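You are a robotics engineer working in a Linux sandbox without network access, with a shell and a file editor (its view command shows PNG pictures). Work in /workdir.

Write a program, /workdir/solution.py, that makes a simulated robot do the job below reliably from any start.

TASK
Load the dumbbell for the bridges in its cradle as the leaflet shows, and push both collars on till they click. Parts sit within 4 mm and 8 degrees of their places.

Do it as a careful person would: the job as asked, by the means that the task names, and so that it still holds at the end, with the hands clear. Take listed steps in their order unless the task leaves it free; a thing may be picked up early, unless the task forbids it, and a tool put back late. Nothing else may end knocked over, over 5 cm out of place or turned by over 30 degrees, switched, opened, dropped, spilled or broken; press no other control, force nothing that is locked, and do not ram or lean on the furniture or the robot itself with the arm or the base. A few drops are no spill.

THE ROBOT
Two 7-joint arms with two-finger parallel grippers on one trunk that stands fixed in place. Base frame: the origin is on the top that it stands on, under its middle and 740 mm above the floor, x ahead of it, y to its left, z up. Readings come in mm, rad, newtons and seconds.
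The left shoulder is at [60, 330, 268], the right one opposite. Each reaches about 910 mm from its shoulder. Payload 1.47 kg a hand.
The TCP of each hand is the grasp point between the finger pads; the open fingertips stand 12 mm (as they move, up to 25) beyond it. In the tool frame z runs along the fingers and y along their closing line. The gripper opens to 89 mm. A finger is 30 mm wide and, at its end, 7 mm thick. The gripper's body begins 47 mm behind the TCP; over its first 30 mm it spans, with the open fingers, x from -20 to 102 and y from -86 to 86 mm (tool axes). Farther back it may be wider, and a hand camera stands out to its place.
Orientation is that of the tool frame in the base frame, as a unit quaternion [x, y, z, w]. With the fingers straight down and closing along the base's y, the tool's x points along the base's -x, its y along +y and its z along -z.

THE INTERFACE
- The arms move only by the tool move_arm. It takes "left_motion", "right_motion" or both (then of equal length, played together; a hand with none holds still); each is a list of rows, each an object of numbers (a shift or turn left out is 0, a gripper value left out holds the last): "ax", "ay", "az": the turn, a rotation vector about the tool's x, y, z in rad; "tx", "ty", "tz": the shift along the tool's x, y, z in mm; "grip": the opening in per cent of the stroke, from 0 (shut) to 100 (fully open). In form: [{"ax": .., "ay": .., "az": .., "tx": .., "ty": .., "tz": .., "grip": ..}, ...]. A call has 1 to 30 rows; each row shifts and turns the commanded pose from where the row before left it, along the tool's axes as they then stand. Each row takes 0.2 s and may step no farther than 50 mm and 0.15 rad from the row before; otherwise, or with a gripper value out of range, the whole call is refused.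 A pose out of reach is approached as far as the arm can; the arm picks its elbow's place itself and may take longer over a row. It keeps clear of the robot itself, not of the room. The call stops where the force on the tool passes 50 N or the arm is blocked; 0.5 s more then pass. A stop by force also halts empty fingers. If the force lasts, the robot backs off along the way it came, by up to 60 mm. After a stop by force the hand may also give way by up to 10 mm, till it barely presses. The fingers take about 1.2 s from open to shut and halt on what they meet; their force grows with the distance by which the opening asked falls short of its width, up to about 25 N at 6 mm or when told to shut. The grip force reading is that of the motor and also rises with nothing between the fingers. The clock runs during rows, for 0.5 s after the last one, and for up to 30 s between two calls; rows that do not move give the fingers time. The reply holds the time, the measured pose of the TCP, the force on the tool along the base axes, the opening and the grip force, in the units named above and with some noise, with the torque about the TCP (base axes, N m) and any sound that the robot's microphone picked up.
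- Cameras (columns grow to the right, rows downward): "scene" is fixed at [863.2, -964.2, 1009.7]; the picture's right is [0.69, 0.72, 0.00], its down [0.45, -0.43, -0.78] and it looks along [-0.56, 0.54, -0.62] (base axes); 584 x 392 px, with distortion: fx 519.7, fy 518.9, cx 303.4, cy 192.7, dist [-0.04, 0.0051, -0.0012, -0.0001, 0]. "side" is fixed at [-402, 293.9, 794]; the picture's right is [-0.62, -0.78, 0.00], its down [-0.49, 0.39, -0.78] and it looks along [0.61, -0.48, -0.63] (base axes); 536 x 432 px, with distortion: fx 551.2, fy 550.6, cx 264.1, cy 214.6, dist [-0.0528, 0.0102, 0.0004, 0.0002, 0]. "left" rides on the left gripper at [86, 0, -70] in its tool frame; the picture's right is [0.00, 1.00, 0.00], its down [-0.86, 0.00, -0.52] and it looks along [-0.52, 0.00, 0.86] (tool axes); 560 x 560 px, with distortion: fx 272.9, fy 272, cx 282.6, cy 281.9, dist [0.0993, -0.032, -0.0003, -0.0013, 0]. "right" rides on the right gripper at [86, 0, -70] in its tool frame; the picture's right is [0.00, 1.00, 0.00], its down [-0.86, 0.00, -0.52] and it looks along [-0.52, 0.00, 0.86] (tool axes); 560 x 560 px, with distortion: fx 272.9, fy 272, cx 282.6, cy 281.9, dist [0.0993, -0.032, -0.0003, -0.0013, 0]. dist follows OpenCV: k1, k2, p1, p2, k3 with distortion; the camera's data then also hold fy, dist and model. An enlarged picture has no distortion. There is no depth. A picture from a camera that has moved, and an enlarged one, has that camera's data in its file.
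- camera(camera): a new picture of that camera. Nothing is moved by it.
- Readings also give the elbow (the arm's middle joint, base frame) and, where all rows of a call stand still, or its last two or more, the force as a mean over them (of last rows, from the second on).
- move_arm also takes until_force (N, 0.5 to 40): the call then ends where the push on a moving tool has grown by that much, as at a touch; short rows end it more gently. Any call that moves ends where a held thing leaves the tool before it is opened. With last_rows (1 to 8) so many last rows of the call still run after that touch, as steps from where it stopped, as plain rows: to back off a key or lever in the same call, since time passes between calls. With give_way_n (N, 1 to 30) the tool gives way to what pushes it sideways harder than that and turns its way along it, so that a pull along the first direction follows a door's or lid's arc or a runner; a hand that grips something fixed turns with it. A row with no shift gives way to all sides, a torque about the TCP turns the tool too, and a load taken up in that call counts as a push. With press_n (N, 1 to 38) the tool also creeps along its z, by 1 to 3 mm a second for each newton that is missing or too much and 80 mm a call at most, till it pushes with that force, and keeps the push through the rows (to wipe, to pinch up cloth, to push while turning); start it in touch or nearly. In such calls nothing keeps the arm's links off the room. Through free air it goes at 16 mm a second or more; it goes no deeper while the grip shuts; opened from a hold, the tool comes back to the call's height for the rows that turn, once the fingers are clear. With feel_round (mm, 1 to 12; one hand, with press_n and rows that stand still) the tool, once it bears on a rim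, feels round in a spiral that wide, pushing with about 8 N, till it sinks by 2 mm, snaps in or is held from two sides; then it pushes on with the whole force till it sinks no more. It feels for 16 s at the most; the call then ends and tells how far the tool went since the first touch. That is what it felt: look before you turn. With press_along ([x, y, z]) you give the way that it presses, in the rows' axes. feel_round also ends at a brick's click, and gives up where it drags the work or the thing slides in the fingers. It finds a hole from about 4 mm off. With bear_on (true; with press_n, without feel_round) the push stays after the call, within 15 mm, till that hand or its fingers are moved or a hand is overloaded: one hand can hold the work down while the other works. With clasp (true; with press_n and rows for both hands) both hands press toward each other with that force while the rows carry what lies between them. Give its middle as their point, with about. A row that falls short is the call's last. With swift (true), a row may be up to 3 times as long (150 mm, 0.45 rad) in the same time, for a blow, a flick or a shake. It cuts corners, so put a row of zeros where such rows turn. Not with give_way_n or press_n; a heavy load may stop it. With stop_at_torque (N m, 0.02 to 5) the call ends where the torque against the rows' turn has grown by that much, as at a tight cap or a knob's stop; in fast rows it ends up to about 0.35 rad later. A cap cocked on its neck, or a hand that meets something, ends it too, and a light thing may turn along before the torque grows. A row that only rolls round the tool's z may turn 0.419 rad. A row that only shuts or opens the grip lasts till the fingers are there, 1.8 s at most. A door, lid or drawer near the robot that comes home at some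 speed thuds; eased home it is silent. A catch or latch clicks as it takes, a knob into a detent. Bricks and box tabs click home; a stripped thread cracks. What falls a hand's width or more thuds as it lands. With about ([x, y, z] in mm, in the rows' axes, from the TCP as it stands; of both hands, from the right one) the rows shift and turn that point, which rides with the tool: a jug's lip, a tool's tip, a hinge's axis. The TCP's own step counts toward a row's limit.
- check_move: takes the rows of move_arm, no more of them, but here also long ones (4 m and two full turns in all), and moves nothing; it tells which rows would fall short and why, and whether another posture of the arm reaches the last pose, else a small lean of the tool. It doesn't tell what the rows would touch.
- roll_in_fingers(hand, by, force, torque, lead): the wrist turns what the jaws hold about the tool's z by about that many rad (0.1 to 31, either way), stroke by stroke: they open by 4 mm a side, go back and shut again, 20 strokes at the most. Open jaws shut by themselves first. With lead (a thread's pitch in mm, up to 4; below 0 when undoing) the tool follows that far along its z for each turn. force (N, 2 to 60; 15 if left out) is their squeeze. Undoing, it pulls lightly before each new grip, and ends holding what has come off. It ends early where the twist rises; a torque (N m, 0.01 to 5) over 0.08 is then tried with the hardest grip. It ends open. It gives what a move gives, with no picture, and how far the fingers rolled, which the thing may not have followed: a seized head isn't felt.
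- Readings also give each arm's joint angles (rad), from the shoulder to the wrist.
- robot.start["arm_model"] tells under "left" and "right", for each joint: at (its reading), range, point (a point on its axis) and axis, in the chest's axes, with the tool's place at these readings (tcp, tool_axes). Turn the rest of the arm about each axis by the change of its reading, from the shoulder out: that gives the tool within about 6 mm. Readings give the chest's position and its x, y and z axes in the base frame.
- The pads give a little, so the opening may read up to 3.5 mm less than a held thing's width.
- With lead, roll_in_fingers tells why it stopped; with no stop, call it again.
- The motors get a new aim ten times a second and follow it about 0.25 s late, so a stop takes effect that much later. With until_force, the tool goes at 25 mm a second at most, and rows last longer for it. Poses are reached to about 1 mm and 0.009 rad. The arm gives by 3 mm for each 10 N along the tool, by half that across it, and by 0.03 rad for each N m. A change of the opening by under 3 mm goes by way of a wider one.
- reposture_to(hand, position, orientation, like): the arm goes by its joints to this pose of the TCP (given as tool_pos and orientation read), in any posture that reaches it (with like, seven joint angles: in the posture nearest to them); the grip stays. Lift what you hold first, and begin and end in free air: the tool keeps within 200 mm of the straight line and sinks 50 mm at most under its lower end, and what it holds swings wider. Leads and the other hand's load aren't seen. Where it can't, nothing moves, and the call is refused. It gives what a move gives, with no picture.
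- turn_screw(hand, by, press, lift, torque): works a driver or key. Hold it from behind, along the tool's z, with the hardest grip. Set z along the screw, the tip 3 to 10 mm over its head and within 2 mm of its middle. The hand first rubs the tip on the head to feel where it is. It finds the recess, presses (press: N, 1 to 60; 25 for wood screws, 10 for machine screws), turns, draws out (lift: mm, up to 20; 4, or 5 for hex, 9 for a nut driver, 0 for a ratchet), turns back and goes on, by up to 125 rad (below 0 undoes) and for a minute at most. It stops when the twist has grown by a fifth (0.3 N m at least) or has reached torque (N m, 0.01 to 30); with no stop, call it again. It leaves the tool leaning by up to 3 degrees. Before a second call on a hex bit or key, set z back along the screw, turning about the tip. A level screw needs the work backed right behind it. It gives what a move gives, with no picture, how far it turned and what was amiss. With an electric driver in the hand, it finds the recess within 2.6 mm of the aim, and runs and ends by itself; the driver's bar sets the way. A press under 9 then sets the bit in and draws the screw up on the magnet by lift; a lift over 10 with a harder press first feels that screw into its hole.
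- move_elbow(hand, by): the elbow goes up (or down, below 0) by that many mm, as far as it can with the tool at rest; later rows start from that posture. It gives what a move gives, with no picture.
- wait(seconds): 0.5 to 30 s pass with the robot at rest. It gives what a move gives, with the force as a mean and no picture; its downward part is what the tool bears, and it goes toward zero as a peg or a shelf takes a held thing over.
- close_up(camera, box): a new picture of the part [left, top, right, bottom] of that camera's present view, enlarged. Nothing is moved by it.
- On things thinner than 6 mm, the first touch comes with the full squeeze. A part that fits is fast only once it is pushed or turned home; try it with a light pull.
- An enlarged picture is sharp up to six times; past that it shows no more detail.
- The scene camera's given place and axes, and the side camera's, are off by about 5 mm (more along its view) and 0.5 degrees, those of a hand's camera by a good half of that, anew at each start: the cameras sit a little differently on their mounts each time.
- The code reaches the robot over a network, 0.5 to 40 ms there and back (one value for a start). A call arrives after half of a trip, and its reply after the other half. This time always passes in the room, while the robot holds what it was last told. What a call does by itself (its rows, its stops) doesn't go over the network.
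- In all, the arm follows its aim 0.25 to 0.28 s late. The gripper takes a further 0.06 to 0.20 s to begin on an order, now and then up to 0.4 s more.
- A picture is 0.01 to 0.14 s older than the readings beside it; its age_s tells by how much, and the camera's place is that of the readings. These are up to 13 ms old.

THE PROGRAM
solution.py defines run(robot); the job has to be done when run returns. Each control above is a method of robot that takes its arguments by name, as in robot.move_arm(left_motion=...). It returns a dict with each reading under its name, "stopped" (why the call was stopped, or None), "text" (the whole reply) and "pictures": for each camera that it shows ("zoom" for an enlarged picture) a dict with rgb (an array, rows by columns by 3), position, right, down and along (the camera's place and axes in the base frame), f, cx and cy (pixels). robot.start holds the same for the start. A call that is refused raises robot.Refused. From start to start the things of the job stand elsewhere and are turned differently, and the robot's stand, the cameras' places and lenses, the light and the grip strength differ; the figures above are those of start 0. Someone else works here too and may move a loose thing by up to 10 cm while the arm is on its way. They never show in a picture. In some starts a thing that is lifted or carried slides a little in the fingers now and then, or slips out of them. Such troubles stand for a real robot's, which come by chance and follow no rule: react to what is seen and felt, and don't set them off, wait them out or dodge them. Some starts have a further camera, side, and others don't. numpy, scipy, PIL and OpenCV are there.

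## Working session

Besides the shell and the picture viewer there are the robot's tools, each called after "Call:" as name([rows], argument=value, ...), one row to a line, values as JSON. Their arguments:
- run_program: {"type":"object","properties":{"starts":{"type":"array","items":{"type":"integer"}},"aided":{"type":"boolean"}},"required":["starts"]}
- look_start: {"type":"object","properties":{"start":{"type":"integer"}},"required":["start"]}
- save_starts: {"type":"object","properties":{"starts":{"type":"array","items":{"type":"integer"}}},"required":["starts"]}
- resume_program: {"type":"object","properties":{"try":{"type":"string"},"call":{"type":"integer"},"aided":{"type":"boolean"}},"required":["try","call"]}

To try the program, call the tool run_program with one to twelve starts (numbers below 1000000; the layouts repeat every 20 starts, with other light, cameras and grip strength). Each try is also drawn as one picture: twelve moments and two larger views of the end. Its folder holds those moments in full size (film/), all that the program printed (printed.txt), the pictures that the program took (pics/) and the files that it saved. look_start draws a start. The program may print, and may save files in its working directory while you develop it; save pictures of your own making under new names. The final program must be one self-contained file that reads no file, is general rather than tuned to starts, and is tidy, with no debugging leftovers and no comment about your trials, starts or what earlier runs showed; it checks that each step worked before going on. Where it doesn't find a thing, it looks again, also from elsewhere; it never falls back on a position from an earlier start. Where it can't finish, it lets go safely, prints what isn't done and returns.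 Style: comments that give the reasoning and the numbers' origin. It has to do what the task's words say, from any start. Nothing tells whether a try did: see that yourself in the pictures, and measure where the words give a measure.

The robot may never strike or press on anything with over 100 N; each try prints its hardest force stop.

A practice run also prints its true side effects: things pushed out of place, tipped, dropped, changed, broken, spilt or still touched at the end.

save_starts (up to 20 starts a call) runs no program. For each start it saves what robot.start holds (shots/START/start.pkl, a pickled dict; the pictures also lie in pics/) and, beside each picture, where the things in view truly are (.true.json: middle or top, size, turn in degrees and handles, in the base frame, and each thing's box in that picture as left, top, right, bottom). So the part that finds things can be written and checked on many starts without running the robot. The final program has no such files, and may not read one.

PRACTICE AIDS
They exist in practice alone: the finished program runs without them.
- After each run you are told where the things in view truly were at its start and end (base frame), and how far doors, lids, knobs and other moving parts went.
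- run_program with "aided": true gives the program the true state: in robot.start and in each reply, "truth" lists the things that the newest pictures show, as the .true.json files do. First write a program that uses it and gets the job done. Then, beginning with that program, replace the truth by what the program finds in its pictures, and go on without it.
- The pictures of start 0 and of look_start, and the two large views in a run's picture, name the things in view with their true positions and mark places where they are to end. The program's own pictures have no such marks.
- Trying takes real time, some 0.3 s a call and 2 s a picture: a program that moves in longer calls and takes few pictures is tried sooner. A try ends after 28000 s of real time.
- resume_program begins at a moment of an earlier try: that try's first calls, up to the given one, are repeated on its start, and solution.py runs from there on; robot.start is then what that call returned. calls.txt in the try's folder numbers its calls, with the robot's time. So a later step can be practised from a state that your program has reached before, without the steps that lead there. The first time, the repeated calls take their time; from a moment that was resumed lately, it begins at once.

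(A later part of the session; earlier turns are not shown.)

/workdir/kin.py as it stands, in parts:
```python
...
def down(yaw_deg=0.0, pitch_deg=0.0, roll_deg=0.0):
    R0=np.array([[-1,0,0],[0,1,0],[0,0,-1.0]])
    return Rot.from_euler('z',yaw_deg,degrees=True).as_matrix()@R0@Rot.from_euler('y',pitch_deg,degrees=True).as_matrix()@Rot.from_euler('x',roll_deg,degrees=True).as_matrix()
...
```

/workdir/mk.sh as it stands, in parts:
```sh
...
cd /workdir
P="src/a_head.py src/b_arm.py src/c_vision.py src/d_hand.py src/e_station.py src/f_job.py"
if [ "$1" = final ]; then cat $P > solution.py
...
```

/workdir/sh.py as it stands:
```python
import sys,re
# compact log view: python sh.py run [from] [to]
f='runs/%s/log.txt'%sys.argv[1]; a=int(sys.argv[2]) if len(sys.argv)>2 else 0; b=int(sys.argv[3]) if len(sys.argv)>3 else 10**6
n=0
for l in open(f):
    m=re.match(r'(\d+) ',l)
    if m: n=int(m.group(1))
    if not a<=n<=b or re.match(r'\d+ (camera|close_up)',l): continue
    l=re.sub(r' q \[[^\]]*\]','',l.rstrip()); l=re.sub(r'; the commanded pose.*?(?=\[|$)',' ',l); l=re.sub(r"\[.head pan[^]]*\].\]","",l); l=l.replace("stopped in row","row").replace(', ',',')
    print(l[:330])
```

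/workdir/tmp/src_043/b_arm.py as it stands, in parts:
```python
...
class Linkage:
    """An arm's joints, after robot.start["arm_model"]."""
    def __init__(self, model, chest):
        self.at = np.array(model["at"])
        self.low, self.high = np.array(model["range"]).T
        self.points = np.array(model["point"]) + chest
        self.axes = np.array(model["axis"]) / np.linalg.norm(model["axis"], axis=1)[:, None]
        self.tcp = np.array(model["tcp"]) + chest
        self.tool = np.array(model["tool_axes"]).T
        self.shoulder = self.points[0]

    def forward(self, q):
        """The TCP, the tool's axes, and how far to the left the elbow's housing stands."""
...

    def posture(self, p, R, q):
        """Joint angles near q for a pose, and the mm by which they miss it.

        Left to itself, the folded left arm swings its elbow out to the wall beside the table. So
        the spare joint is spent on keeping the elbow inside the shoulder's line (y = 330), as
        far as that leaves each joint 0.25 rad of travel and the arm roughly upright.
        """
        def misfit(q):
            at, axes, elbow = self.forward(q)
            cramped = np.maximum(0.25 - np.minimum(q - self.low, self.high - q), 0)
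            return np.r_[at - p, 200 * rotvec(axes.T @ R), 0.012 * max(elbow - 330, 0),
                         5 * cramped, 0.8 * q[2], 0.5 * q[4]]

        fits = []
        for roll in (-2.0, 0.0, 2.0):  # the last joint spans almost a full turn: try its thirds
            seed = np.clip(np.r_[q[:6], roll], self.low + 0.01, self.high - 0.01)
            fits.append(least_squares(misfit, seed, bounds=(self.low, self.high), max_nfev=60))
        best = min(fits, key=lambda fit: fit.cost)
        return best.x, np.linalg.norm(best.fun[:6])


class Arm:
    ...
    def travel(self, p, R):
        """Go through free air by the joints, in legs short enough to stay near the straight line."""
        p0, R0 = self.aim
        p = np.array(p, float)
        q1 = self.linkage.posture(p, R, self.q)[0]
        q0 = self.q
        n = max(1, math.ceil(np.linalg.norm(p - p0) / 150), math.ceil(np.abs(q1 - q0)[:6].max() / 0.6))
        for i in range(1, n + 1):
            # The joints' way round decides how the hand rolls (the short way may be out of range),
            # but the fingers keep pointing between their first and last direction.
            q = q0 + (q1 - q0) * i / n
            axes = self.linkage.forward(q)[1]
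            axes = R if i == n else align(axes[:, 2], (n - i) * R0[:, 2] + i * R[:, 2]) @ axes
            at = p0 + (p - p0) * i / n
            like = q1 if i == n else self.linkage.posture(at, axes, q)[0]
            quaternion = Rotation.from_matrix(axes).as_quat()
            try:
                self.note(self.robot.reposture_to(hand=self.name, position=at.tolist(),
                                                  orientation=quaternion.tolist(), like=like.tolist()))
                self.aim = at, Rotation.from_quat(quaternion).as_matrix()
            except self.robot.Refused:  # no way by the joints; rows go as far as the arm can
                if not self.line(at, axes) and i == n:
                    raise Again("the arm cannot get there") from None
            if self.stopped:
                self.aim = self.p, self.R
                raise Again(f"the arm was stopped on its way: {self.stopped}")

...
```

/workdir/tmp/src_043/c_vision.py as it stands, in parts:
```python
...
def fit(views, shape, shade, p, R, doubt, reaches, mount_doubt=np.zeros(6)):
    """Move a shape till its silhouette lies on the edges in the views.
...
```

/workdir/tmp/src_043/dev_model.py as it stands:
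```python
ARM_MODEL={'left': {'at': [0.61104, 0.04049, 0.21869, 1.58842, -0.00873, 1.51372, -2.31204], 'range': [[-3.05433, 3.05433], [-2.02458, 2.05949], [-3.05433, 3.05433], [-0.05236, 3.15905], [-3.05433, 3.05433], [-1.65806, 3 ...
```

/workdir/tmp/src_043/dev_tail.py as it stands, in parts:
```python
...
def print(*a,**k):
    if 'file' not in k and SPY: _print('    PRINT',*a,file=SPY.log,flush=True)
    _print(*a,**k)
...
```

```bash
cd /workdir && grep -E '^(41[5-9]|42[0-9]|43[0-9]|44[0-1]|45[6-9]|46[0-9]|47[0-9]) ' runs/045_start440/log.txt | grep -v -E 'close_up|wait' | sed -e 's/ M \[[^]]*\]//' -e 's/, /,/g' -e 's/  */ /g' | cut -c1-200
```

```text
415 621s move l [234.2,111.4,199.8] F [0.0,0.0,0.2] w 85.8 q [ 1.03 0.01 -0.26 2.15 -3. -1.11 -0.87] W351 ['stops so far: 1,the hardest at 50 N']
416 623s repo l [197.8,105.6,162.4] F [-0.3,-0.5,-0.7] w 85.8 q [ 0.43 -0.07 0.32 2.36 -2.84 -0.92 -1.26] W365 ['stops so far: 1,the hardest at 50 N']
417 624s repo l [161.4,98.9,125.5] F [-0.2,0.3,-0.1] w 85.8 q [ 0.14 -0.15 0.56 2.58 -2.56 -0.77 -1.74] W367 ['stops so far: 1,the hardest at 50 N']
418 625s repo l [124.5,92.9,87.9] F [-0.5,0.4,0.6] w 85.8 q [-0.12 -0.21 0.73 2.85 -2.12 -0.68 -2.38] W361 ['stops so far: 1,the hardest at 50 N']
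421 628s move l [117.5,80.4,56.5] F [-0.1,-0.4,0.3] w 85.8 q [-0.09 -0.03 0.75 2.87 -2. -0.48 -2.51] W363 ['stops so far: 1,the hardest at 50 N']
422 631s move l [110.4,65.1,20.1] F [-0.7,0.8,-0.1] w 85.8 q [-0.4 0.37 1.09 2.84 -2.1 -0.11 -2.48] W400 ['stops so far: 1,the hardest at 50 N']
423 632s move l [107.9,67.0,22.1] F [-0.1,2.0,8.0] w 75.0 q [-0.36 0.33 1.06 2.84 -2.08 -0.15 -2.48] W392 ['stops so far: 1,the hardest at 50 N']
424 638s move l [110.8,65.1,146.5] F [-0.8,0.1,-2.5] w 75.0 q [-0.29 -0.59 0.97 2.75 -2.04 -1.07 -2.22] W311 ['stops so far: 1,the hardest at 50 N']
425 640s repo r [300.4,-450.6,299.9] F [0.3,-0.2,-0.3] w 31.8 q [-0.4 -0.58 -0. 2.34 -0.07 1.55 -0.39] W311 ['stops so far: 1,the hardest at 50 N']
426 642s repo l [132.6,52.0,139.6] F [0.3,-0.5,-3.2] w 75.0 q [-0.67 -0.89 1.31 2.55 -2. -1.35 -1.24] W203 ['stops so far: 1,the hardest at 50 N']
427 reposture_to REFUSED it found no way there; nothing moved
428 646s move l [155.2,40.9,132.0] F [1.1,0.1,-2.4] w 75.0 q [-0.86 -0.93 1.54 2.24 -2.18 -1.39 0.34] W158 ['stops so far: 1,the hardest at 50 N']
429 reposture_to REFUSED it found no way there; nothing moved
430 652s move l [177.1,28.8,125.4] F [0.8,0.4,-3.5] w 75.0 q [-1.06 -1.03 1.76 1.9 -2.37 -1.5 2.07] W109 ['stops so far: 1,the hardest at 50 N']
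431 reposture_to REFUSED it found no way there; nothing moved
432 655s move l [191.4,20.5,121.2] F [0.0,-0.3,-2.0] w 75.0 q [-1.18 -1.09 1.93 1.67 -2.53 -1.56 3.05] W86 ["left hand out of reach,approached as far as the arm can: row 14 (row 14: the arm would meet
433 reposture_to REFUSED it found no way there; nothing moved
434 656s move l [191.3,20.6,121.3] F [0.0,-0.3,-1.9] w 75.0 q [-1.18 -1.09 1.93 1.67 -2.53 -1.56 3.05] W86 ["left hand out of reach,approached as far as the arm can: row 1 (row 1: the arm would meet t
435 reposture_to REFUSED it found no way there; nothing moved
436 657s move l [191.3,20.6,121.3] F [0.2,0.4,-2.8] w 75.0 q [-1.18 -1.09 1.93 1.67 -2.53 -1.56 3.05] W86 ["left hand out of reach,approached as far as the arm can: row 1 (row 1: the arm would meet th
437 657s move l [191.3,20.6,121.3] F [-0.7,0.4,-2.3] w 75.0 q [-1.18 -1.09 1.93 1.67 -2.53 -1.56 3.05] W86 ["left hand out of reach,approached as far as the arm can: row 1 (row 1: the arm would meet t
438 658s move l [191.3,20.8,121.6] F [-0.5,-0.2,-2.3] w 75.0 q [-1.18 -1.09 1.92 1.68 -2.52 -1.56 3.06] W87 ["left hand out of reach,approached as far as the arm can: row 1 (row 1: the arm would meet 
439 659s move l [191.3,20.8,121.6] F [0.2,0.6,-2.8] w 75.0 q [-1.18 -1.09 1.92 1.68 -2.52 -1.56 3.06] W87 ["left hand out of reach,approached as far as the arm can: row 1 (row 1: the arm would meet th
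440 660s move l [191.3,20.7,121.6] F [0.0,0.0,0.6] w 85.2 q [-1.18 -1.09 1.92 1.68 -2.52 -1.56 3.06] W87 ['stops so far: 1,the hardest at 50 N']
441 661s move l [194.3,3.2,150.7] F [0.5,0.7,0.5] w 85.2 q [-1.21 -1.09 1.89 1.57 -2.53 -1.65 3.07] W88 ['left hand out of reach,approached as far as the arm can: row 3 (row 3: joint 6,7 at its end (1
456 687s move l [252.7,67.3,200.0] F [0.9,-0.6,0.3] w 7.1 q [-1.16 -0.77 1.5 2.07 -2.33 -1.44 -1.56] W183 ['stops so far: 1,the hardest at 50 N']
457 690s repo l [221.5,57.4,144.8] F [0.5,-0.2,1.0] w 7.1 q [-0.73 -1.24 1.17 2.58 -1.85 -1.33 0.21] W154 ['stops so far: 1,the hardest at 50 N']
458 694s repo l [189.9,46.8,89.5] F [-0.1,-0.3,-0.4] w 7.1 q [ 0.02 -1.01 1.2 2.91 -1.68 -0.45 2.59] W316 ['stops so far: 1,the hardest at 50 N']
459 695s move l [209.7,36.2,62.4] F [0.4,0.2,0.3] w 7.1 q [ 0.21 -0.34 1.01 2.85 -1.95 0.18 2.65] W331 ['stops so far: 1,the hardest at 50 N']
460 696s move l [210.2,35.4,63.7] F [-0.8,-0.4,0.6] w 7.1 q [ 0.21 -0.35 1.01 2.85 -1.94 0.17 2.65] W331 ['stops so far: 1,the hardest at 50 N']
461 696s move l [209.5,36.3,62.6] F [-0.4,0.5,0.9] w 7.1 q [ 0.21 -0.34 1.01 2.86 -1.94 0.18 2.65] W331 ['stops so far: 1,the hardest at 50 N']
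462 698s move l [231.4,23.4,33.0] F [0.3,0.3,0.4] w 7.1 q [ 0.13 0. 1.04 2.79 -2.1 0.47 2.66] W315 ['stops so far: 1,the hardest at 50 N']
463 700s move l [229.8,22.6,29.0] F [-0.5,-0.5,-0.4] w 7.1 q [ 0.13 0.04 1.04 2.79 -2.1 0.5 2.66] W313 stopped in row 4 (left hand): the force on the tool passed its limit at 50 N (the readings are fr
464 700s move l [229.9,23.0,30.6] F [2.4,0.2,1.7] w 7.1 q [ 0.13 0.02 1.04 2.79 -2.1 0.48 2.67] W313 stopped in row 1 (left hand): the force on the tool passed its limit at 50 N (the readings are from
465 701s move l [228.7,23.0,28.9] F [0.7,0.2,0.9] w 7.2 q [ 0.13 0.04 1.04 2.79 -2.09 0.49 2.66] W313 stopped in row 1 (left hand): the force on the tool passed its limit at 50 N (the readings are fro
466 702s move l [230.1,21.4,29.0] F [-0.9,-0.3,-0.9] w 7.1 q [ 0.13 0.04 1.04 2.79 -2.09 0.5 2.65] W313 stopped in row 3 (left hand): the force on the tool passed its limit at 50 N (the readings are f
467 704s move l [228.8,20.0,159.7] F [-0.3,-0.1,-0.1] w 7.1 q [ 0.84 -0.61 0.33 2.97 -0.89 0.28 1.45] W449 ['stops so far: 5,the hardest at 50 N']
468 705s move l [228.8,19.9,159.7] F [0.3,0.4,0.3] w 17.3 q [ 0.84 -0.61 0.33 2.97 -0.89 0.28 1.45] W449 ['stops so far: 5,the hardest at 50 N']
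469 706s move l [209.9,32.5,184.9] F [0.0,-0.3,0.3] w 17.3 q [ 1.06 -0.78 0.23 3.01 -0.7 0.46 1.31] W501 stopped in row 4 (left hand): the arm was blocked (forearm on something outside); the commanded
470 708s repo l [215.2,37.0,187.3] F [0.9,0.4,-0.6] w 17.3 q [ 1.04 -0.79 0.25 3. -0.65 0.48 1.27] W501 stopped (left hand): the arm was blocked; the commanded pose is now the measured one ['the left 
471 709s move l [215.2,36.9,187.3] F [0.4,-0.9,0.7] w 27.3 q [ 1.04 -0.79 0.25 3. -0.65 0.48 1.27] W501 ['the left forearm leant on something,up to 12 N','hardest press of base,trunk or arm so far: 43
472 710s move l [215.3,36.9,187.3] F [-1.1,0.2,0.6] w 27.3 q [ 1.04 -0.79 0.25 3. -0.65 0.48 1.27] W501 ['hardest press of base,trunk or arm so far: 43 N','stops so far: 7,the hardest at 50 N']
473 711s repo l [218.3,40.0,187.5] F [0.8,0.5,0.4] w 27.3 q [ 1.03 -0.79 0.26 3. -0.63 0.5 1.25] W501 stopped (left hand): the arm was blocked (forearm on something outside); the commanded pose is now
474 712s move l [218.3,40.0,187.5] F [-0.4,0.4,0.0] w 37.2 q [ 1.03 -0.79 0.26 3. -0.63 0.5 1.25] W501 ['the left forearm leant on something,up to 10 N','hardest press of base,trunk or arm so far: 43 
475 712s move l [218.3,40.0,187.5] F [-0.2,-1.1,-0.6] w 37.2 q [ 1.03 -0.79 0.26 3. -0.63 0.5 1.25] W501 ['hardest press of base,trunk or arm so far: 43 N','stops so far: 8,the hardest at 50 N']
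476 714s move l [218.3,40.0,187.4] F [0.7,0.2,0.0] w 47.3 q [ 1.03 -0.79 0.26 3. -0.63 0.5 1.25] W501 ['hardest press of base,trunk or arm so far: 43 N','stops so far: 8,the hardest at 50 N']
477 714s move l [218.3,40.0,187.4] F [-0.7,-0.5,-0.1] w 47.3 q [ 1.03 -0.79 0.26 3. -0.63 0.5 1.25] W501 ['hardest press of base,trunk or arm so far: 43 N','stops so far: 8,the hardest at 50 N']
478 715s move r [300.4,-450.2,299.8] F [-0.4,-0.4,-0.7] w 42.1 q [-0.4 -0.59 -0. 2.34 -0.07 1.55 -0.39] W501 ['hardest press of base,trunk or arm so far: 43 N','stops so far: 8,the hardest at 50 N']
479 716s move r [300.4,-450.2,299.8] F [0.8,0.0,0.5] w 42.1 q [-0.4 -0.59 -0. 2.34 -0.07 1.55 -0.39] W501 ['hardest press of base,trunk or arm so far: 43 N','stops so far: 8,the hardest at 50 N']
```

```bash
cd /workdir && grep -E '^(31[5-9]|32[0-9]|33[0-6]|35[0-9]|36[0-6]) ' runs/045_start440/log.txt | grep -v -E 'close_up|wait' | sed -e 's/ M \[[^]]*\]//' -e 's/, /,/g' -e 's/  */ /g' | cut -c1-130; python - <<'E'
import glob,re,numpy as np,collections
# range of q6 and q4 in whole tries
for d in sorted(glob.glob('/workdir/runs/04[45]_*')+glob.glob('/workdir/runs/03[59]_*')):
    Q=[];W=[]
    for l in open(d+'/log.txt'):
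        m=re.match(r'(\d+) .* q \[([^\]]*)\] W(\d+)',l)
        if m: Q.append([int(m.group(1)),*map(float,m.group(2).split())]);W.append(int(m.group(3)))
    Q=np.array(Q); i=Q[:,6].argmin()
    print(d[-12:],'min q6 %.2f at %d'%(Q[i,6],Q[i,0]),'max|q5| %.2f'%np.abs(Q[:,5]).max(),'maxq4 %.2f'%Q[:,4].max(),'W',max(W),'at',int(Q[np.argmax(W),0]))
E
cat tmp/cov.py | head -60
```

```text
315 453s move l [234.3,105.7,199.9] F [-1.2,0.0,0.1] w 86.4 q [-0.08 -0.74 0.76 2.55 0.57 1.39 1.9 ] W344 
316 455s repo l [213.7,101.9,177.3] F [0.3,-0.8,-0.1] w 86.4 q [-0.05 -0.83 0.78 2.66 0.71 1.36 0.77] W346 
317 457s repo l [193.1,98.2,155.3] F [0.2,0.2,0.1] w 86.4 q [ 0.02 -0.9 0.79 2.77 0.84 1.32 -0.64] W355 
318 460s repo l [172.2,94.7,133.3] F [-0.6,-0.1,0.5] w 86.4 q [ 0.1 -0.95 0.8 2.88 0.98 1.27 -2.24] W369 
319 465s repo l [151.6,90.9,110.6] F [0.4,-0.4,0.4] w 86.4 q [ 0.15 -0.14 0.53 2.65 -2.44 -0.7 -0.69] W369 
320 467s repo l [130.9,87.1,88.4] F [0.4,0.7,0.7] w 86.4 q [ 0.17 -0.14 0.47 2.8 -2.21 -0.61 -2.27] W373 
323 470s move l [123.2,73.8,57.0] F [-0.3,-0.2,-0.6] w 86.4 q [ 0.21 -0. 0.47 2.83 -2.04 -0.47 -2.45] W363 
324 470s move l [124.0,73.0,57.2] F [-0.5,0.2,0.0] w 86.4 q [ 0.21 0. 0.47 2.83 -2.04 -0.47 -2.45] W362 
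325 471s move l [124.9,73.5,56.9] F [0.1,0.3,-0.1] w 86.4 q [ 0.2 0. 0.47 2.83 -2.04 -0.47 -2.45] W363 
326 474s move l [117.5,60.1,20.1] F [0.8,0.3,0.0] w 86.4 q [ 0.17 0.16 0.52 2.94 -1.51 -0.34 -3.03] W354 
327 475s move l [114.5,62.6,21.7] F [-5.0,2.3,30.3] w 75.4 q [ 0.17 0.17 0.52 2.91 -1.64 -0.34 -2.91] W354 
328 476s move l [114.4,63.0,21.9] F [5.3,6.9,16.3] w 75.1 q [ 0.17 0.16 0.52 2.91 -1.65 -0.34 -2.9 ] W354 stopped in row 1 (left h
329 477s move l [114.6,63.2,21.8] F [3.3,3.1,7.0] w 75.1 q [ 0.17 0.16 0.51 2.9 -1.65 -0.34 -2.9 ] W354 stopped in row 1 (left han
330 478s move l [114.6,63.7,21.8] F [0.3,-0.5,-0.7] w 85.3 q [ 0.17 0.16 0.51 2.91 -1.65 -0.34 -2.9 ] W354 
331 480s move l [132.8,94.7,104.5] F [-0.2,0.6,-1.5] w 85.3 q [ 0.19 -0.19 0.43 2.77 -2.29 -0.69 -2.2 ] W379 
332 483s repo l [188.3,112.2,156.5] F [-0.8,-0.5,0.6] w 85.3 q [-0.9 -0.79 1.19 2.61 -2.12 -1.35 -0.83] W209 
333 486s repo l [243.9,131.2,208.3] F [0.8,0.5,0.9] w 85.3 q [-1.07 -0.72 1.23 2.32 -2.34 -1.42 1.05] W215 
334 488s repo l [298.6,150.3,259.7] F [-0.7,-0.5,-0.3] w 85.3 q [-1.35 -0.8 1.3 2.03 -2.42 -1.6 2.86] W184 
350 514s move l [234.3,108.4,199.8] F [0.3,-1.1,0.4] w 85.3 q [ 1.17 0.02 -0.39 2.15 -3. -1.1 -0.87] W349 
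351 516s repo l [198.7,102.1,162.6] F [0.7,0.3,0.1] w 85.3 q [ 0.48 -0.06 0.28 2.35 -2.85 -0.93 -1.24] W363 
352 517s repo l [163.4,95.8,125.8] F [1.4,0.5,0.0] w 85.3 q [ 0.25 -0.13 0.46 2.56 -2.58 -0.76 -1.7 ] W369 
353 518s repo l [127.3,89.7,89.1] F [-0.3,-0.6,0.7] w 85.3 q [-0. -0.18 0.63 2.82 -2.16 -0.65 -2.32] W367 
356 521s move l [119.6,77.0,56.9] F [0.7,-0.7,-1.3] w 85.3 q [ 0.03 -0.02 0.64 2.85 -2.02 -0.48 -2.48] W364 
357 522s move l [121.2,76.3,57.4] F [-0.5,-0.2,0.2] w 85.3 q [ 0.03 -0.02 0.64 2.85 -2.01 -0.48 -2.49] W364 
358 524s move l [113.7,62.2,20.9] F [-1.0,-0.3,0.0] w 85.3 q [ 0.01 0.16 0.68 2.96 -1.48 -0.32 -3.07] W362 
359 525s move l [111.9,63.9,21.5] F [2.5,13.9,51.0] w 75.4 q [ 0.01 0.17 0.67 2.92 -1.62 -0.31 -2.93] W362 
360 526s move l [112.0,65.4,22.2] F [-0.3,-0.9,0.2] w 75.2 q [ 0.02 0.17 0.67 2.91 -1.68 -0.31 -2.87] W361 stopped in row 1 (left 
361 527s move l [112.0,65.6,22.1] F [3.0,5.5,11.7] w 75.2 q [ 0.01 0.17 0.67 2.91 -1.67 -0.31 -2.88] W361 stopped in row 1 (left h
362 529s move l [111.9,65.6,22.1] F [-0.4,-0.1,-0.2] w 84.7 q [ 0.01 0.17 0.67 2.91 -1.67 -0.31 -2.88] W361 
363 530s move l [131.0,95.8,105.2] F [-0.5,-0.8,0.2] w 84.7 q [ 0.05 -0.22 0.57 2.79 -2.25 -0.72 -2.23] W372 
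364 533s repo l [187.3,114.2,157.5] F [-0.4,1.0,0.1] w 84.7 q [-0.89 -0.79 1.18 2.62 -2.12 -1.35 -0.82] W211 
365 536s repo l [243.2,132.1,208.1] F [0.0,0.1,0.7] w 84.7 q [-1.07 -0.72 1.23 2.33 -2.34 -1.42 1.06] W215 
366 539s repo l [299.5,150.0,259.8] F [-0.3,0.8,0.4] w 84.7 q [-1.35 -0.79 1.3 2.03 -2.42 -1.6 2.85] W185 
035_start300 min q6 0.51 at 70 max|q5| 0.74 maxq4 3.00 W 376 at 20
035_start301 min q6 0.52 at 52 max|q5| 0.85 maxq4 3.13 W 380 at 275
035_start304 min q6 0.45 at 53 max|q5| 0.89 maxq4 3.14 W 403 at 284
035_start305 min q6 0.35 at 177 max|q5| 1.04 maxq4 3.14 W 367 at 40
035_start308 min q6 0.37 at 120 max|q5| 1.60 maxq4 3.14 W 501 at 156
035_start317 min q6 0.50 at 53 max|q5| 0.79 maxq4 3.00 W 416 at 341
039_start400 min q6 0.45 at 304 max|q5| 1.70 maxq4 3.11 W 437 at 330
039_start401 min q6 0.51 at 92 max|q5| 0.86 maxq4 3.13 W 374 at 132
039_start402 min q6 0.48 at 51 max|q5| 0.85 maxq4 3.16 W 384 at 114
039_start404 min q6 0.45 at 53 max|q5| 0.88 maxq4 3.14 W 398 at 1
039_start405 min q6 0.52 at 52 max|q5| 0.53 maxq4 2.67 W 370 at 301
039_start408 min q6 0.45 at 76 max|q5| 0.92 maxq4 3.14 W 413 at 134
039_start409 min q6 0.47 at 54 max|q5| 0.85 maxq4 3.13 W 371 at 86
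039_start411 min q6 0.41 at 56 max|q5| 0.88 maxq4 2.98 W 402 at 196
039_start414 min q6 0.46 at 53 max|q5| 0.52 maxq4 2.60 W 414 at 95
039_start417 min q6 0.50 at 52 max|q5| 0.81 maxq4 3.08 W 376 at 64
044_start420 min q6 0.52 at 57 max|q5| 0.81 maxq4 3.08 W 377 at 380
044_start421 min q6 0.52 at 54 max|q5| 0.85 maxq4 3.13 W 369 at 44
044_start422 min q6 0.47 at 51 max|q5| 0.84 maxq4 3.13 W 375 at 230
044_start424 min q6 0.43 at 69 max|q5| 0.89 maxq4 3.14 W 391 at 79
044_start425 min q6 0.40 at 441 max|q5| 1.53 maxq4 3.13 W 399 at 443
044_start426 min q6 0.47 at 67 max|q5| 0.85 maxq4 3.13 W 369 at 58
044_start427 min q6 0.53 at 66 max|q5| 0.85 maxq4 3.13 W 370 at 56
044_start428 min q6 0.47 at 53 max|q5| 0.89 maxq4 3.14 W 395 at 63
044_start429 min q6 0.48 at 52 max|q5| 0.85 maxq4 3.12 W 370 at 43
044_start430 min q6 0.49 at 55 max|q5| 0.84 maxq4 3.13 W 383 at 258
044_start431 min q6 0.40 at 56 max|q5| 0.89 maxq4 3.14 W 394 at 263
044_start437 min q6 0.49 at 55 max|q5| 0.81 maxq4 3.08 W 377 at 64
045_start440 min q6 -1.65 at 441 max|q5| 3.00 maxq4 3.01 W 501 at 469
045_start441 min q6 0.51 at 75 max|q5| 0.83 maxq4 3.09 W 372 at 348
045_start442 min q6 0.48 at 50 max|q5| 1.31 maxq4 3.13 W 379 at 128
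045_start444 min q6 0.44 at 72 max|q5| 0.89 maxq4 2.99 W 389 at 83
045_start445 min q6 0.52 at 57 max|q5| 0.53 maxq4 2.66 W 372 at 125
045_start448 min q6 0.36 at 279 max|q5| 0.88 maxq4 2.99 W 479 at 289
045_start449 min q6 0.47 at 50 max|q5| 0.85 maxq4 3.13 W 367 at 82
045_start451 min q6 0.37 at 265 max|q5| 0.89 maxq4 3.14 W 389 at 110
045_start454 min q6 0.45 at 56 max|q5| 0.89 maxq4 3.14 W 413 at 296
045_start457 min q6 0.50 at 54 max|q5| 0.80 maxq4 3.08 W 377 at 559
exec(open('tmp/sg.py').read().split("if __name__=='__main__':\n  for")[0])
import multiprocessing as mp
class Done(Exception): pass
def case(a):
    y0,side,part,flat,x,y=a; part={'L':LARGE,'S':SMALL,'C':COLLAR}[part]
    k={LARGE:(2,1),SMALL:(3,2),COLLAR:(4,3)}[part]
    st=station(y0,[k,k]); h=mk(y0,side); job=Job.__new__(Job); job.station=st
    def stop(*a,**k): raise Done()
    h.open_to=stop
    p=st.place(x,side*y,part.half if flat else part.radius); R=turn(X,90) if flat else np.eye(3)
    if st.clearance(p+part.shape[0][::4]@R.T+[0,0,1])<-1: return '#'
    try:
        job.pick(h,part,p,R)
    except Done: return '.'
    import traceback
    try: job.rescue(h,part,p,R)
    except Done as e:
        n=[f.name for f in traceback.extract_tb(e.__traceback__)]
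        return 'p' if 'pull_out' in n else 'd' if 'drag' in n else 't'
    except Trouble: return 'X'
if __name__=='__main__':
  xs=range(140,-61,-25); ys=range(60,261,25)
  with mp.Pool(2) as P:
    for y0,side in ((-50,1),(-50,-1)):
        cols=[]
        for part,flat in (('L',0),('C',0),('L',1),('S',1),('C',1)):
            r=P.map(case,[(y0,side,part,flat,x,y) for x in xs for y in ys]); cols.append([''.join(r[i*len(ys):(i+1)*len(ys)]) for i in range(len(xs))])
        print(y0,side,'L stand, C stand, L flat, S flat, C flat; columns along 60..260')
        for i,x in enumerate(xs): print('%4d'%x,'  '.join(c[i] for c in cols))
```

```bash
cd /workdir && grep -E -A1 '^(46[2-6]) ' runs/045_start440/log.txt | sed -e 's/, /,/g' -e 's/  */ /g' | cut -c1-520; python sh.py 045_start448 283 291 | cut -c1-200; python sh.py 035_start308 150 158 | cut -c1-200; cat tmp/sg.py | head -30
```

```text
462 698s move l [231.4,23.4,33.0] F [0.3,0.3,0.4] M [0.01,-0.01,-0.01] w 7.1 q [ 0.13 0. 1.04 2.79 -2.1 0.47 2.66] W315 ['stops so far: 1,the hardest at 50 N']
 changed [('small',235,20,5,-91,0)]
463 700s move l [229.8,22.6,29.0] F [-0.5,-0.5,-0.4] M [0.02,0.0,0.0] w 7.1 q [ 0.13 0.04 1.04 2.79 -2.1 0.5 2.66] W313 stopped in row 4 (left hand): the force on the tool passed its limit at 50 N (the readings are from after the ['stops so far: 2,the hardest at 50 N']
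 changed [('small',234,20,5,-91,0)]
464 700s move l [229.9,23.0,30.6] F [2.4,0.2,1.7] M [0.03,0.16,-0.11] w 7.1 q [ 0.13 0.02 1.04 2.79 -2.1 0.48 2.67] W313 stopped in row 1 (left hand): the force on the tool passed its limit at 50 N (the readings are from after the ['stops so far: 3,the hardest at 50 N']
465 701s move l [228.7,23.0,28.9] F [0.7,0.2,0.9] M [0.02,0.03,0.04] w 7.2 q [ 0.13 0.04 1.04 2.79 -2.09 0.49 2.66] W313 stopped in row 1 (left hand): the force on the tool passed its limit at 50 N (the readings are from after the ['stops so far: 4,the hardest at 50 N']
 changed [('small',235,18,5,-92,0)]
466 702s move l [230.1,21.4,29.0] F [-0.9,-0.3,-0.9] M [0.01,-0.01,-0.02] w 7.1 q [ 0.13 0.04 1.04 2.79 -2.09 0.5 2.65] W313 stopped in row 3 (left hand): the force on the tool passed its limit at 50 N (the readings are from after the ['stops so far: 5,the hardest at 50 N']
467 704s move l [228.8,20.0,159.7] F [-0.3,-0.1,-0.1] M [0.03,0.06,0.05] w 7.1 q [ 0.84 -0.61 0.33 2.97 -0.89 0.28 1.45] W449 ['stops so far: 5,the hardest at 50 N']
283 412s move l [250.0,80.9,89.3] F [1.0,-6.8,4.4] M [-0.12,-0.05,0.05] w 30.6 W390
      changed [('large',250,138,43,117,119)]
284 414s move l [251.2,99.2,104.2] F [-0.1,-6.5,7.9] M [-0.06,-0.05,0.1] w 30.7 W411
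      changed [('large',248,151,47,136,101)]
285 416s move l [250.0,122.1,109.9] F [-0.8,-0.6,0.3] M [-0.01,0.0,-0.02] w 30.1 W429
      changed [('large',248,162,47,-151,84)]
286 417s move l [248.9,145.9,112.7] F [0.5,-1.2,-0.9] M [-0.03,-0.02,-0.01] w 30.1 W447
287 419s move l [249.7,145.7,137.6] F [0.5,0.0,0.2] M [0.02,0.02,-0.01] w 30.1 W458
    PRINT the left large plate at 81 mm: the large plate first had to be moved to where it can be gripped
288 420s move l [249.6,145.8,137.4] F [0.0,0.6,0.0] M [-0.04,0.0,-0.02] w 40.0 W458
289 422s move l [248.2,145.0,227.2] F [-0.7,0.5,0.4] M [-0.04,-0.01,0.01] w 40.0 W479
290 424s repo l [274.4,197.5,243.6] F [-0.1,-0.5,-0.9] M [0.01,0.01,-0.01] w 40.0 W346
291 425s repo l [299.9,249.7,259.6] F [0.1,-0.2,0.3] M [0.03,0.02,0.02] w 40.0 W335
150 238s move l [211.5,110.0,67.5] F [0.9,0.4,0.5] M [-0.03,0.0,0.01] w 8.2 W402
151 239s move l [211.8,111.2,66.6] F [-0.9,-0.6,-0.1] M [0.01,0.04,0.06] w 8.2 W402
152 241s move l [237.8,111.5,35.2] F [-0.4,-0.1,-0.7] M [0.04,-0.01,-0.02] w 8.2 W354
153 243s move l [237.7,110.8,32.9] F [-0.6,-0.3,-0.4] M [0.0,0.02,-0.02] w 8.2 W350 row 4 (left hand): UNTIL 
      changed [('dumbbell',126,0,61,-180,90),('large',241,109,6,106,180),('large',248,232,53,-180,90),('small',247,278,43,180,90),('large',248,-186,53,180,90),('large',248,-232,53,180,90),('small',243
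154 244s move l [237.7,103.2,31.6] F [0.5,2.6,1.6] M [0.01,0.14,-0.02] w 8.2 W341
      changed [('dumbbell',126,0,62,-180,90),('large',245,107,5,108,180)]
155 245s move l [243.4,101.7,31.3] F [-3.8,0.1,3.5] M [-0.02,0.01,-0.01] w 8.3 W339
156 247s move l [243.9,102.6,158.9] F [0.8,-0.1,-1.0] M [0.02,0.03,0.0] w 8.1 W501
157 248s move l [244.0,102.5,158.9] F [-0.8,-0.3,-0.5] M [-0.01,0.02,0.01] w 30.1 W501
158 252s repo l [245.5,61.5,148.7] F [-0.1,-0.6,-0.1] M [0.0,0.01,0.01] w 30.1 W367
import sys,pickle; sys.path.insert(0,".")
exec(''.join(open('src/%s.py'%n).read() for n in 'a_head b_arm c_vision d_hand e_station f_job dev_model'.split()))
class H: pass
def mk(y0,side):
    h=H(); h.side=side; h.name='left' if side>0 else 'right'; h.linkage=Linkage(ARM_MODEL[h.name],[0,0,268]); return h
def station(y0,done):
    st=Station(np.array([124.6,y0,0]),np.eye(3),[mk(y0,s).linkage.shoulder for s in (1,-1)])
    for side,(gone,loaded) in zip((1,-1),done):
        h=mk(y0,side)
        items=[(q,st.place(x,side*y,q.height)) for q,x,y in((LARGE,123,186),(LARGE,123,232),(SMALL,121,278),(COLLAR,118.5,324))]
        st.add_rack(side,items); st.stock=[i for i in st.stock if not any(i is j for j in items[:gone])]
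        st.loaded+=[(q,st.on_axis(h,home)) for q,home in STEPS[:loaded]]
    return st
if __name__=='__main__':
  for y0,side,part,p,done in ((-100,-1,LARGE,(84,-244,48),[(1,1),(2,1)]),(-100,1,SMALL,(77,43,38),[(3,2),(2,2)])):
    st=station(y0,done); h=mk(y0,side); p=np.array(p,float)
    st.boxes[4]=(st.local(np.zeros(3))+(-110,-30,80),st.local(np.zeros(3))+(80,30,118))
    res=[]
    for lean in range(10,61,5):
      for ang in range(-10,91,10):   # where on the rim, from the top forward
        for depth in (10,14,20):
            R=attitude(180,lean); opening=part.width+8
            tipc=p+(part.radius-depth)*np.array([math.sin(math.radians(ang)),0,math.cos(math.radians(ang))])
            tcp=tipc-fingertip(part.width)*R[:,2]
            room=st.clearance(sweep(gripper(opening),[(tcp-80*R[:,2],R),(tcp,R),(tcp+60*X,R)]))
            cr=205-np.linalg.norm((tcp-250*R[:,2]-h.linkage.shoulder)[:2])
            res.append((round(room-max(cr-10,0),1),round(room,1),round(cr),lean,ang,depth,tcp.round()))
    res.sort(key=lambda r:-r[0]); print(part.name); [print(r) for r in res[:8]]
```

```bash
cd /workdir && cp -r src tmp/src_045 && python - <<'E'
def sub(f,old,new):
    s=open(f).read(); assert s.count(old)==1,(f,old,s.count(old)); open(f,'w').write(s.replace(old,new))
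b='src/b_arm.py'
sub(b,'''        self.low, self.high = np.array(model["range"]).T
''','''        self.low, self.high = np.array(model["range"]).T
        self.low[5] = 0  # the wrist stays bent one way: through straight, it would turn over
''')
sub(b,'''    def posture(self, p, R, q):
        """Joint angles near q for a pose, and the mm by which they miss it.
''','''    def posture(self, p, R):
        """Joint angles for a pose, and the mm by which they miss it.
''')
sub(b,'''        fits = []
        for roll in (-2.0, 0.0, 2.0):  # the last joint spans almost a full turn: try its thirds
            seed = np.clip(np.r_[q[:6], roll], self.low + 0.01, self.high - 0.01)
            fits.append(least_squares(misfit, seed, bounds=(self.low, self.high), max_nfev=60))
        best = min(fits, key=lambda fit: fit.cost)
        return best.x, np.linalg.norm(best.fun[:6])
''','''        # From the arm folded with the hand down. The last joint spans almost a full turn: try its thirds.
        fits = [least_squares(misfit, [0, 0, 0, 2.3, 0, 1.2, roll], bounds=(self.low, self.high), max_nfev=60)
                for roll in (-2.0, 0.0, 2.0)]
        best = min(fits, key=lambda found: found.cost)
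        return best.x, np.linalg.norm(best.fun[:6])

    def passes(self, poses):
        """Whether it reaches these poses with the elbow well off the wall, and without a roll the long way."""
        angles, misses = zip(*[self.posture(*pose) for pose in poses])
        return max(misses) < 1 and np.ptp(angles, axis=0)[6] < 2 and all(self.forward(q)[2] < 420 for q in angles)
''')
sub(b,'''        q1 = self.linkage.posture(p, R, self.q)[0]
        q0 = self.q
''','''        q0, q1 = self.q, self.linkage.posture(p, R)[0]
''')
sub(b,'''            q = q0 + (q1 - q0) * i / n
            axes = self.linkage.forward(q)[1]
''','''            axes = self.linkage.forward(q0 + (q1 - q0) * i / n)[1]
''')
sub(b,'self.linkage.posture(at, axes, q)[0]','self.linkage.posture(at, axes)[0]')
E
cat > tmp/pq.py <<'E'
import sys,glob,re,time; sys.path.insert(0,'.')
exec(''.join(open('src/%s.py'%n).read() for n in 'a_head b_arm dev_model'.split()))
L={n[0]:Linkage(ARM_MODEL[n],[0,0,268]) for n in ('left','right')}
print(L['l'].low,L['l'].high)
t=time.time();n=0;bad=0
for d in ['runs/044_start420','runs/044_start425','runs/044_start429','runs/045_start442','runs/045_start448','runs/045_start451']:
    for l in open(d+'/log.txt'):
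        m=re.match(r'(\d+) \S+ repo (\w) .* q \[([^\]]*)\] W(\d+)',l)
        if not m: continue
        q=np.array(m.group(3).split(),float); k=L[m.group(2)]
        p,R,_=k.forward(q); q2,miss=k.posture(p,R); n+=1
        if np.abs(q2-q).max()>0.15 or miss>1: bad+=1; print(d[-8:],m.group(1),m.group(2),q,q2.round(2),round(miss,1))
print(n,bad,(time.time()-t)/n)
E
python tmp/pq.py | tail -30
```

```text
[-3.05433 -2.02458 -3.05433 -0.05236 -3.05433  0.      -3.05433] [3.05433 2.05949 3.05433 3.15905 3.05433 3.10669 3.05433]
start420 10 l [ 0.99 -0.06  0.18  2.01  0.11  1.24  0.33] [ 1.18 -0.06 -0.    2.01  0.1   1.24  0.34] 0.0
start420 11 l [ 0.99  0.08  0.21  2.05  0.2   1.09 -0.46] [ 1.19  0.08  0.01  2.05  0.22  1.09 -0.47] 0.0
start420 14 l [ 1.04 -0.01  0.24  2.22  0.1   0.95  1.23] [ 1.28 -0.01 -0.    2.22  0.1   0.95  1.23] 0.0
start420 17 l [ 0.94 -0.04  0.23  2.19  0.23  1.08  2.62] [ 1.18 -0.04 -0.    2.19  0.22  1.08  2.63] 0.0
start420 25 r [ 0.64 -0.66  0.22  2.69  0.3   1.26  2.25] [ 0.92 -0.65 -0.03  2.7   0.15  1.22  2.4 ] 0.0
start425 5 l [ 0.77 -0.03  0.24  1.71  0.    1.46 -0.57] [ 1.01 -0.03  0.    1.71 -0.01  1.46 -0.56] 0.0
start425 10 l [ 1.02 -0.07  0.15  2.23  0.23  1.08 -0.53] [ 1.17 -0.07 -0.    2.23  0.22  1.08 -0.52] 0.0
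start425 26 r [ 0.46 -0.55  0.48  2.58  0.43  1.23  2.25] [ 1.03 -0.49 -0.03  2.6   0.18  1.15  2.49] 0.0
start425 49 l [ 1.01  0.01  0.18  2.27 -0.01  0.87 -0.25] [ 1.19  0.01 -0.    2.27 -0.01  0.87 -0.25] 0.0
start429 354 r [ 0.12  0.91  1.15  2.08 -0.76  2.04 -2.85] [ 1.46  0.45 -0.31  2.16 -0.3   1.61  2.83] 0.0
start442 23 r [ 0.49 -0.53  0.44  2.58  0.4   1.22  2.26] [ 1.01 -0.48 -0.03  2.59  0.17  1.15  2.47] 0.0
start442 41 l [ 0.76 -0.21  0.33  1.96  0.07  1.39  1.07] [ 0.97 -0.2   0.14  1.96  0.03  1.39  1.1 ] 0.0
start448 26 r [ 0.45 -0.39  0.56  2.46  0.41  1.17  2.35] [ 1.08 -0.33 -0.03  2.47  0.2   1.11  2.54] 0.0
start451 5 l [ 0.66 -0.04  0.23  1.72  0.01  1.46 -0.69] [ 0.87 -0.04  0.02  1.72  0.    1.46 -0.68] 0.0
start451 26 r [ 0.44 -0.39  0.57  2.46  0.41  1.17  2.34] [ 1.08 -0.33 -0.03  2.47  0.19  1.1   2.53] 0.0
555 15 0.15674190693073445
```

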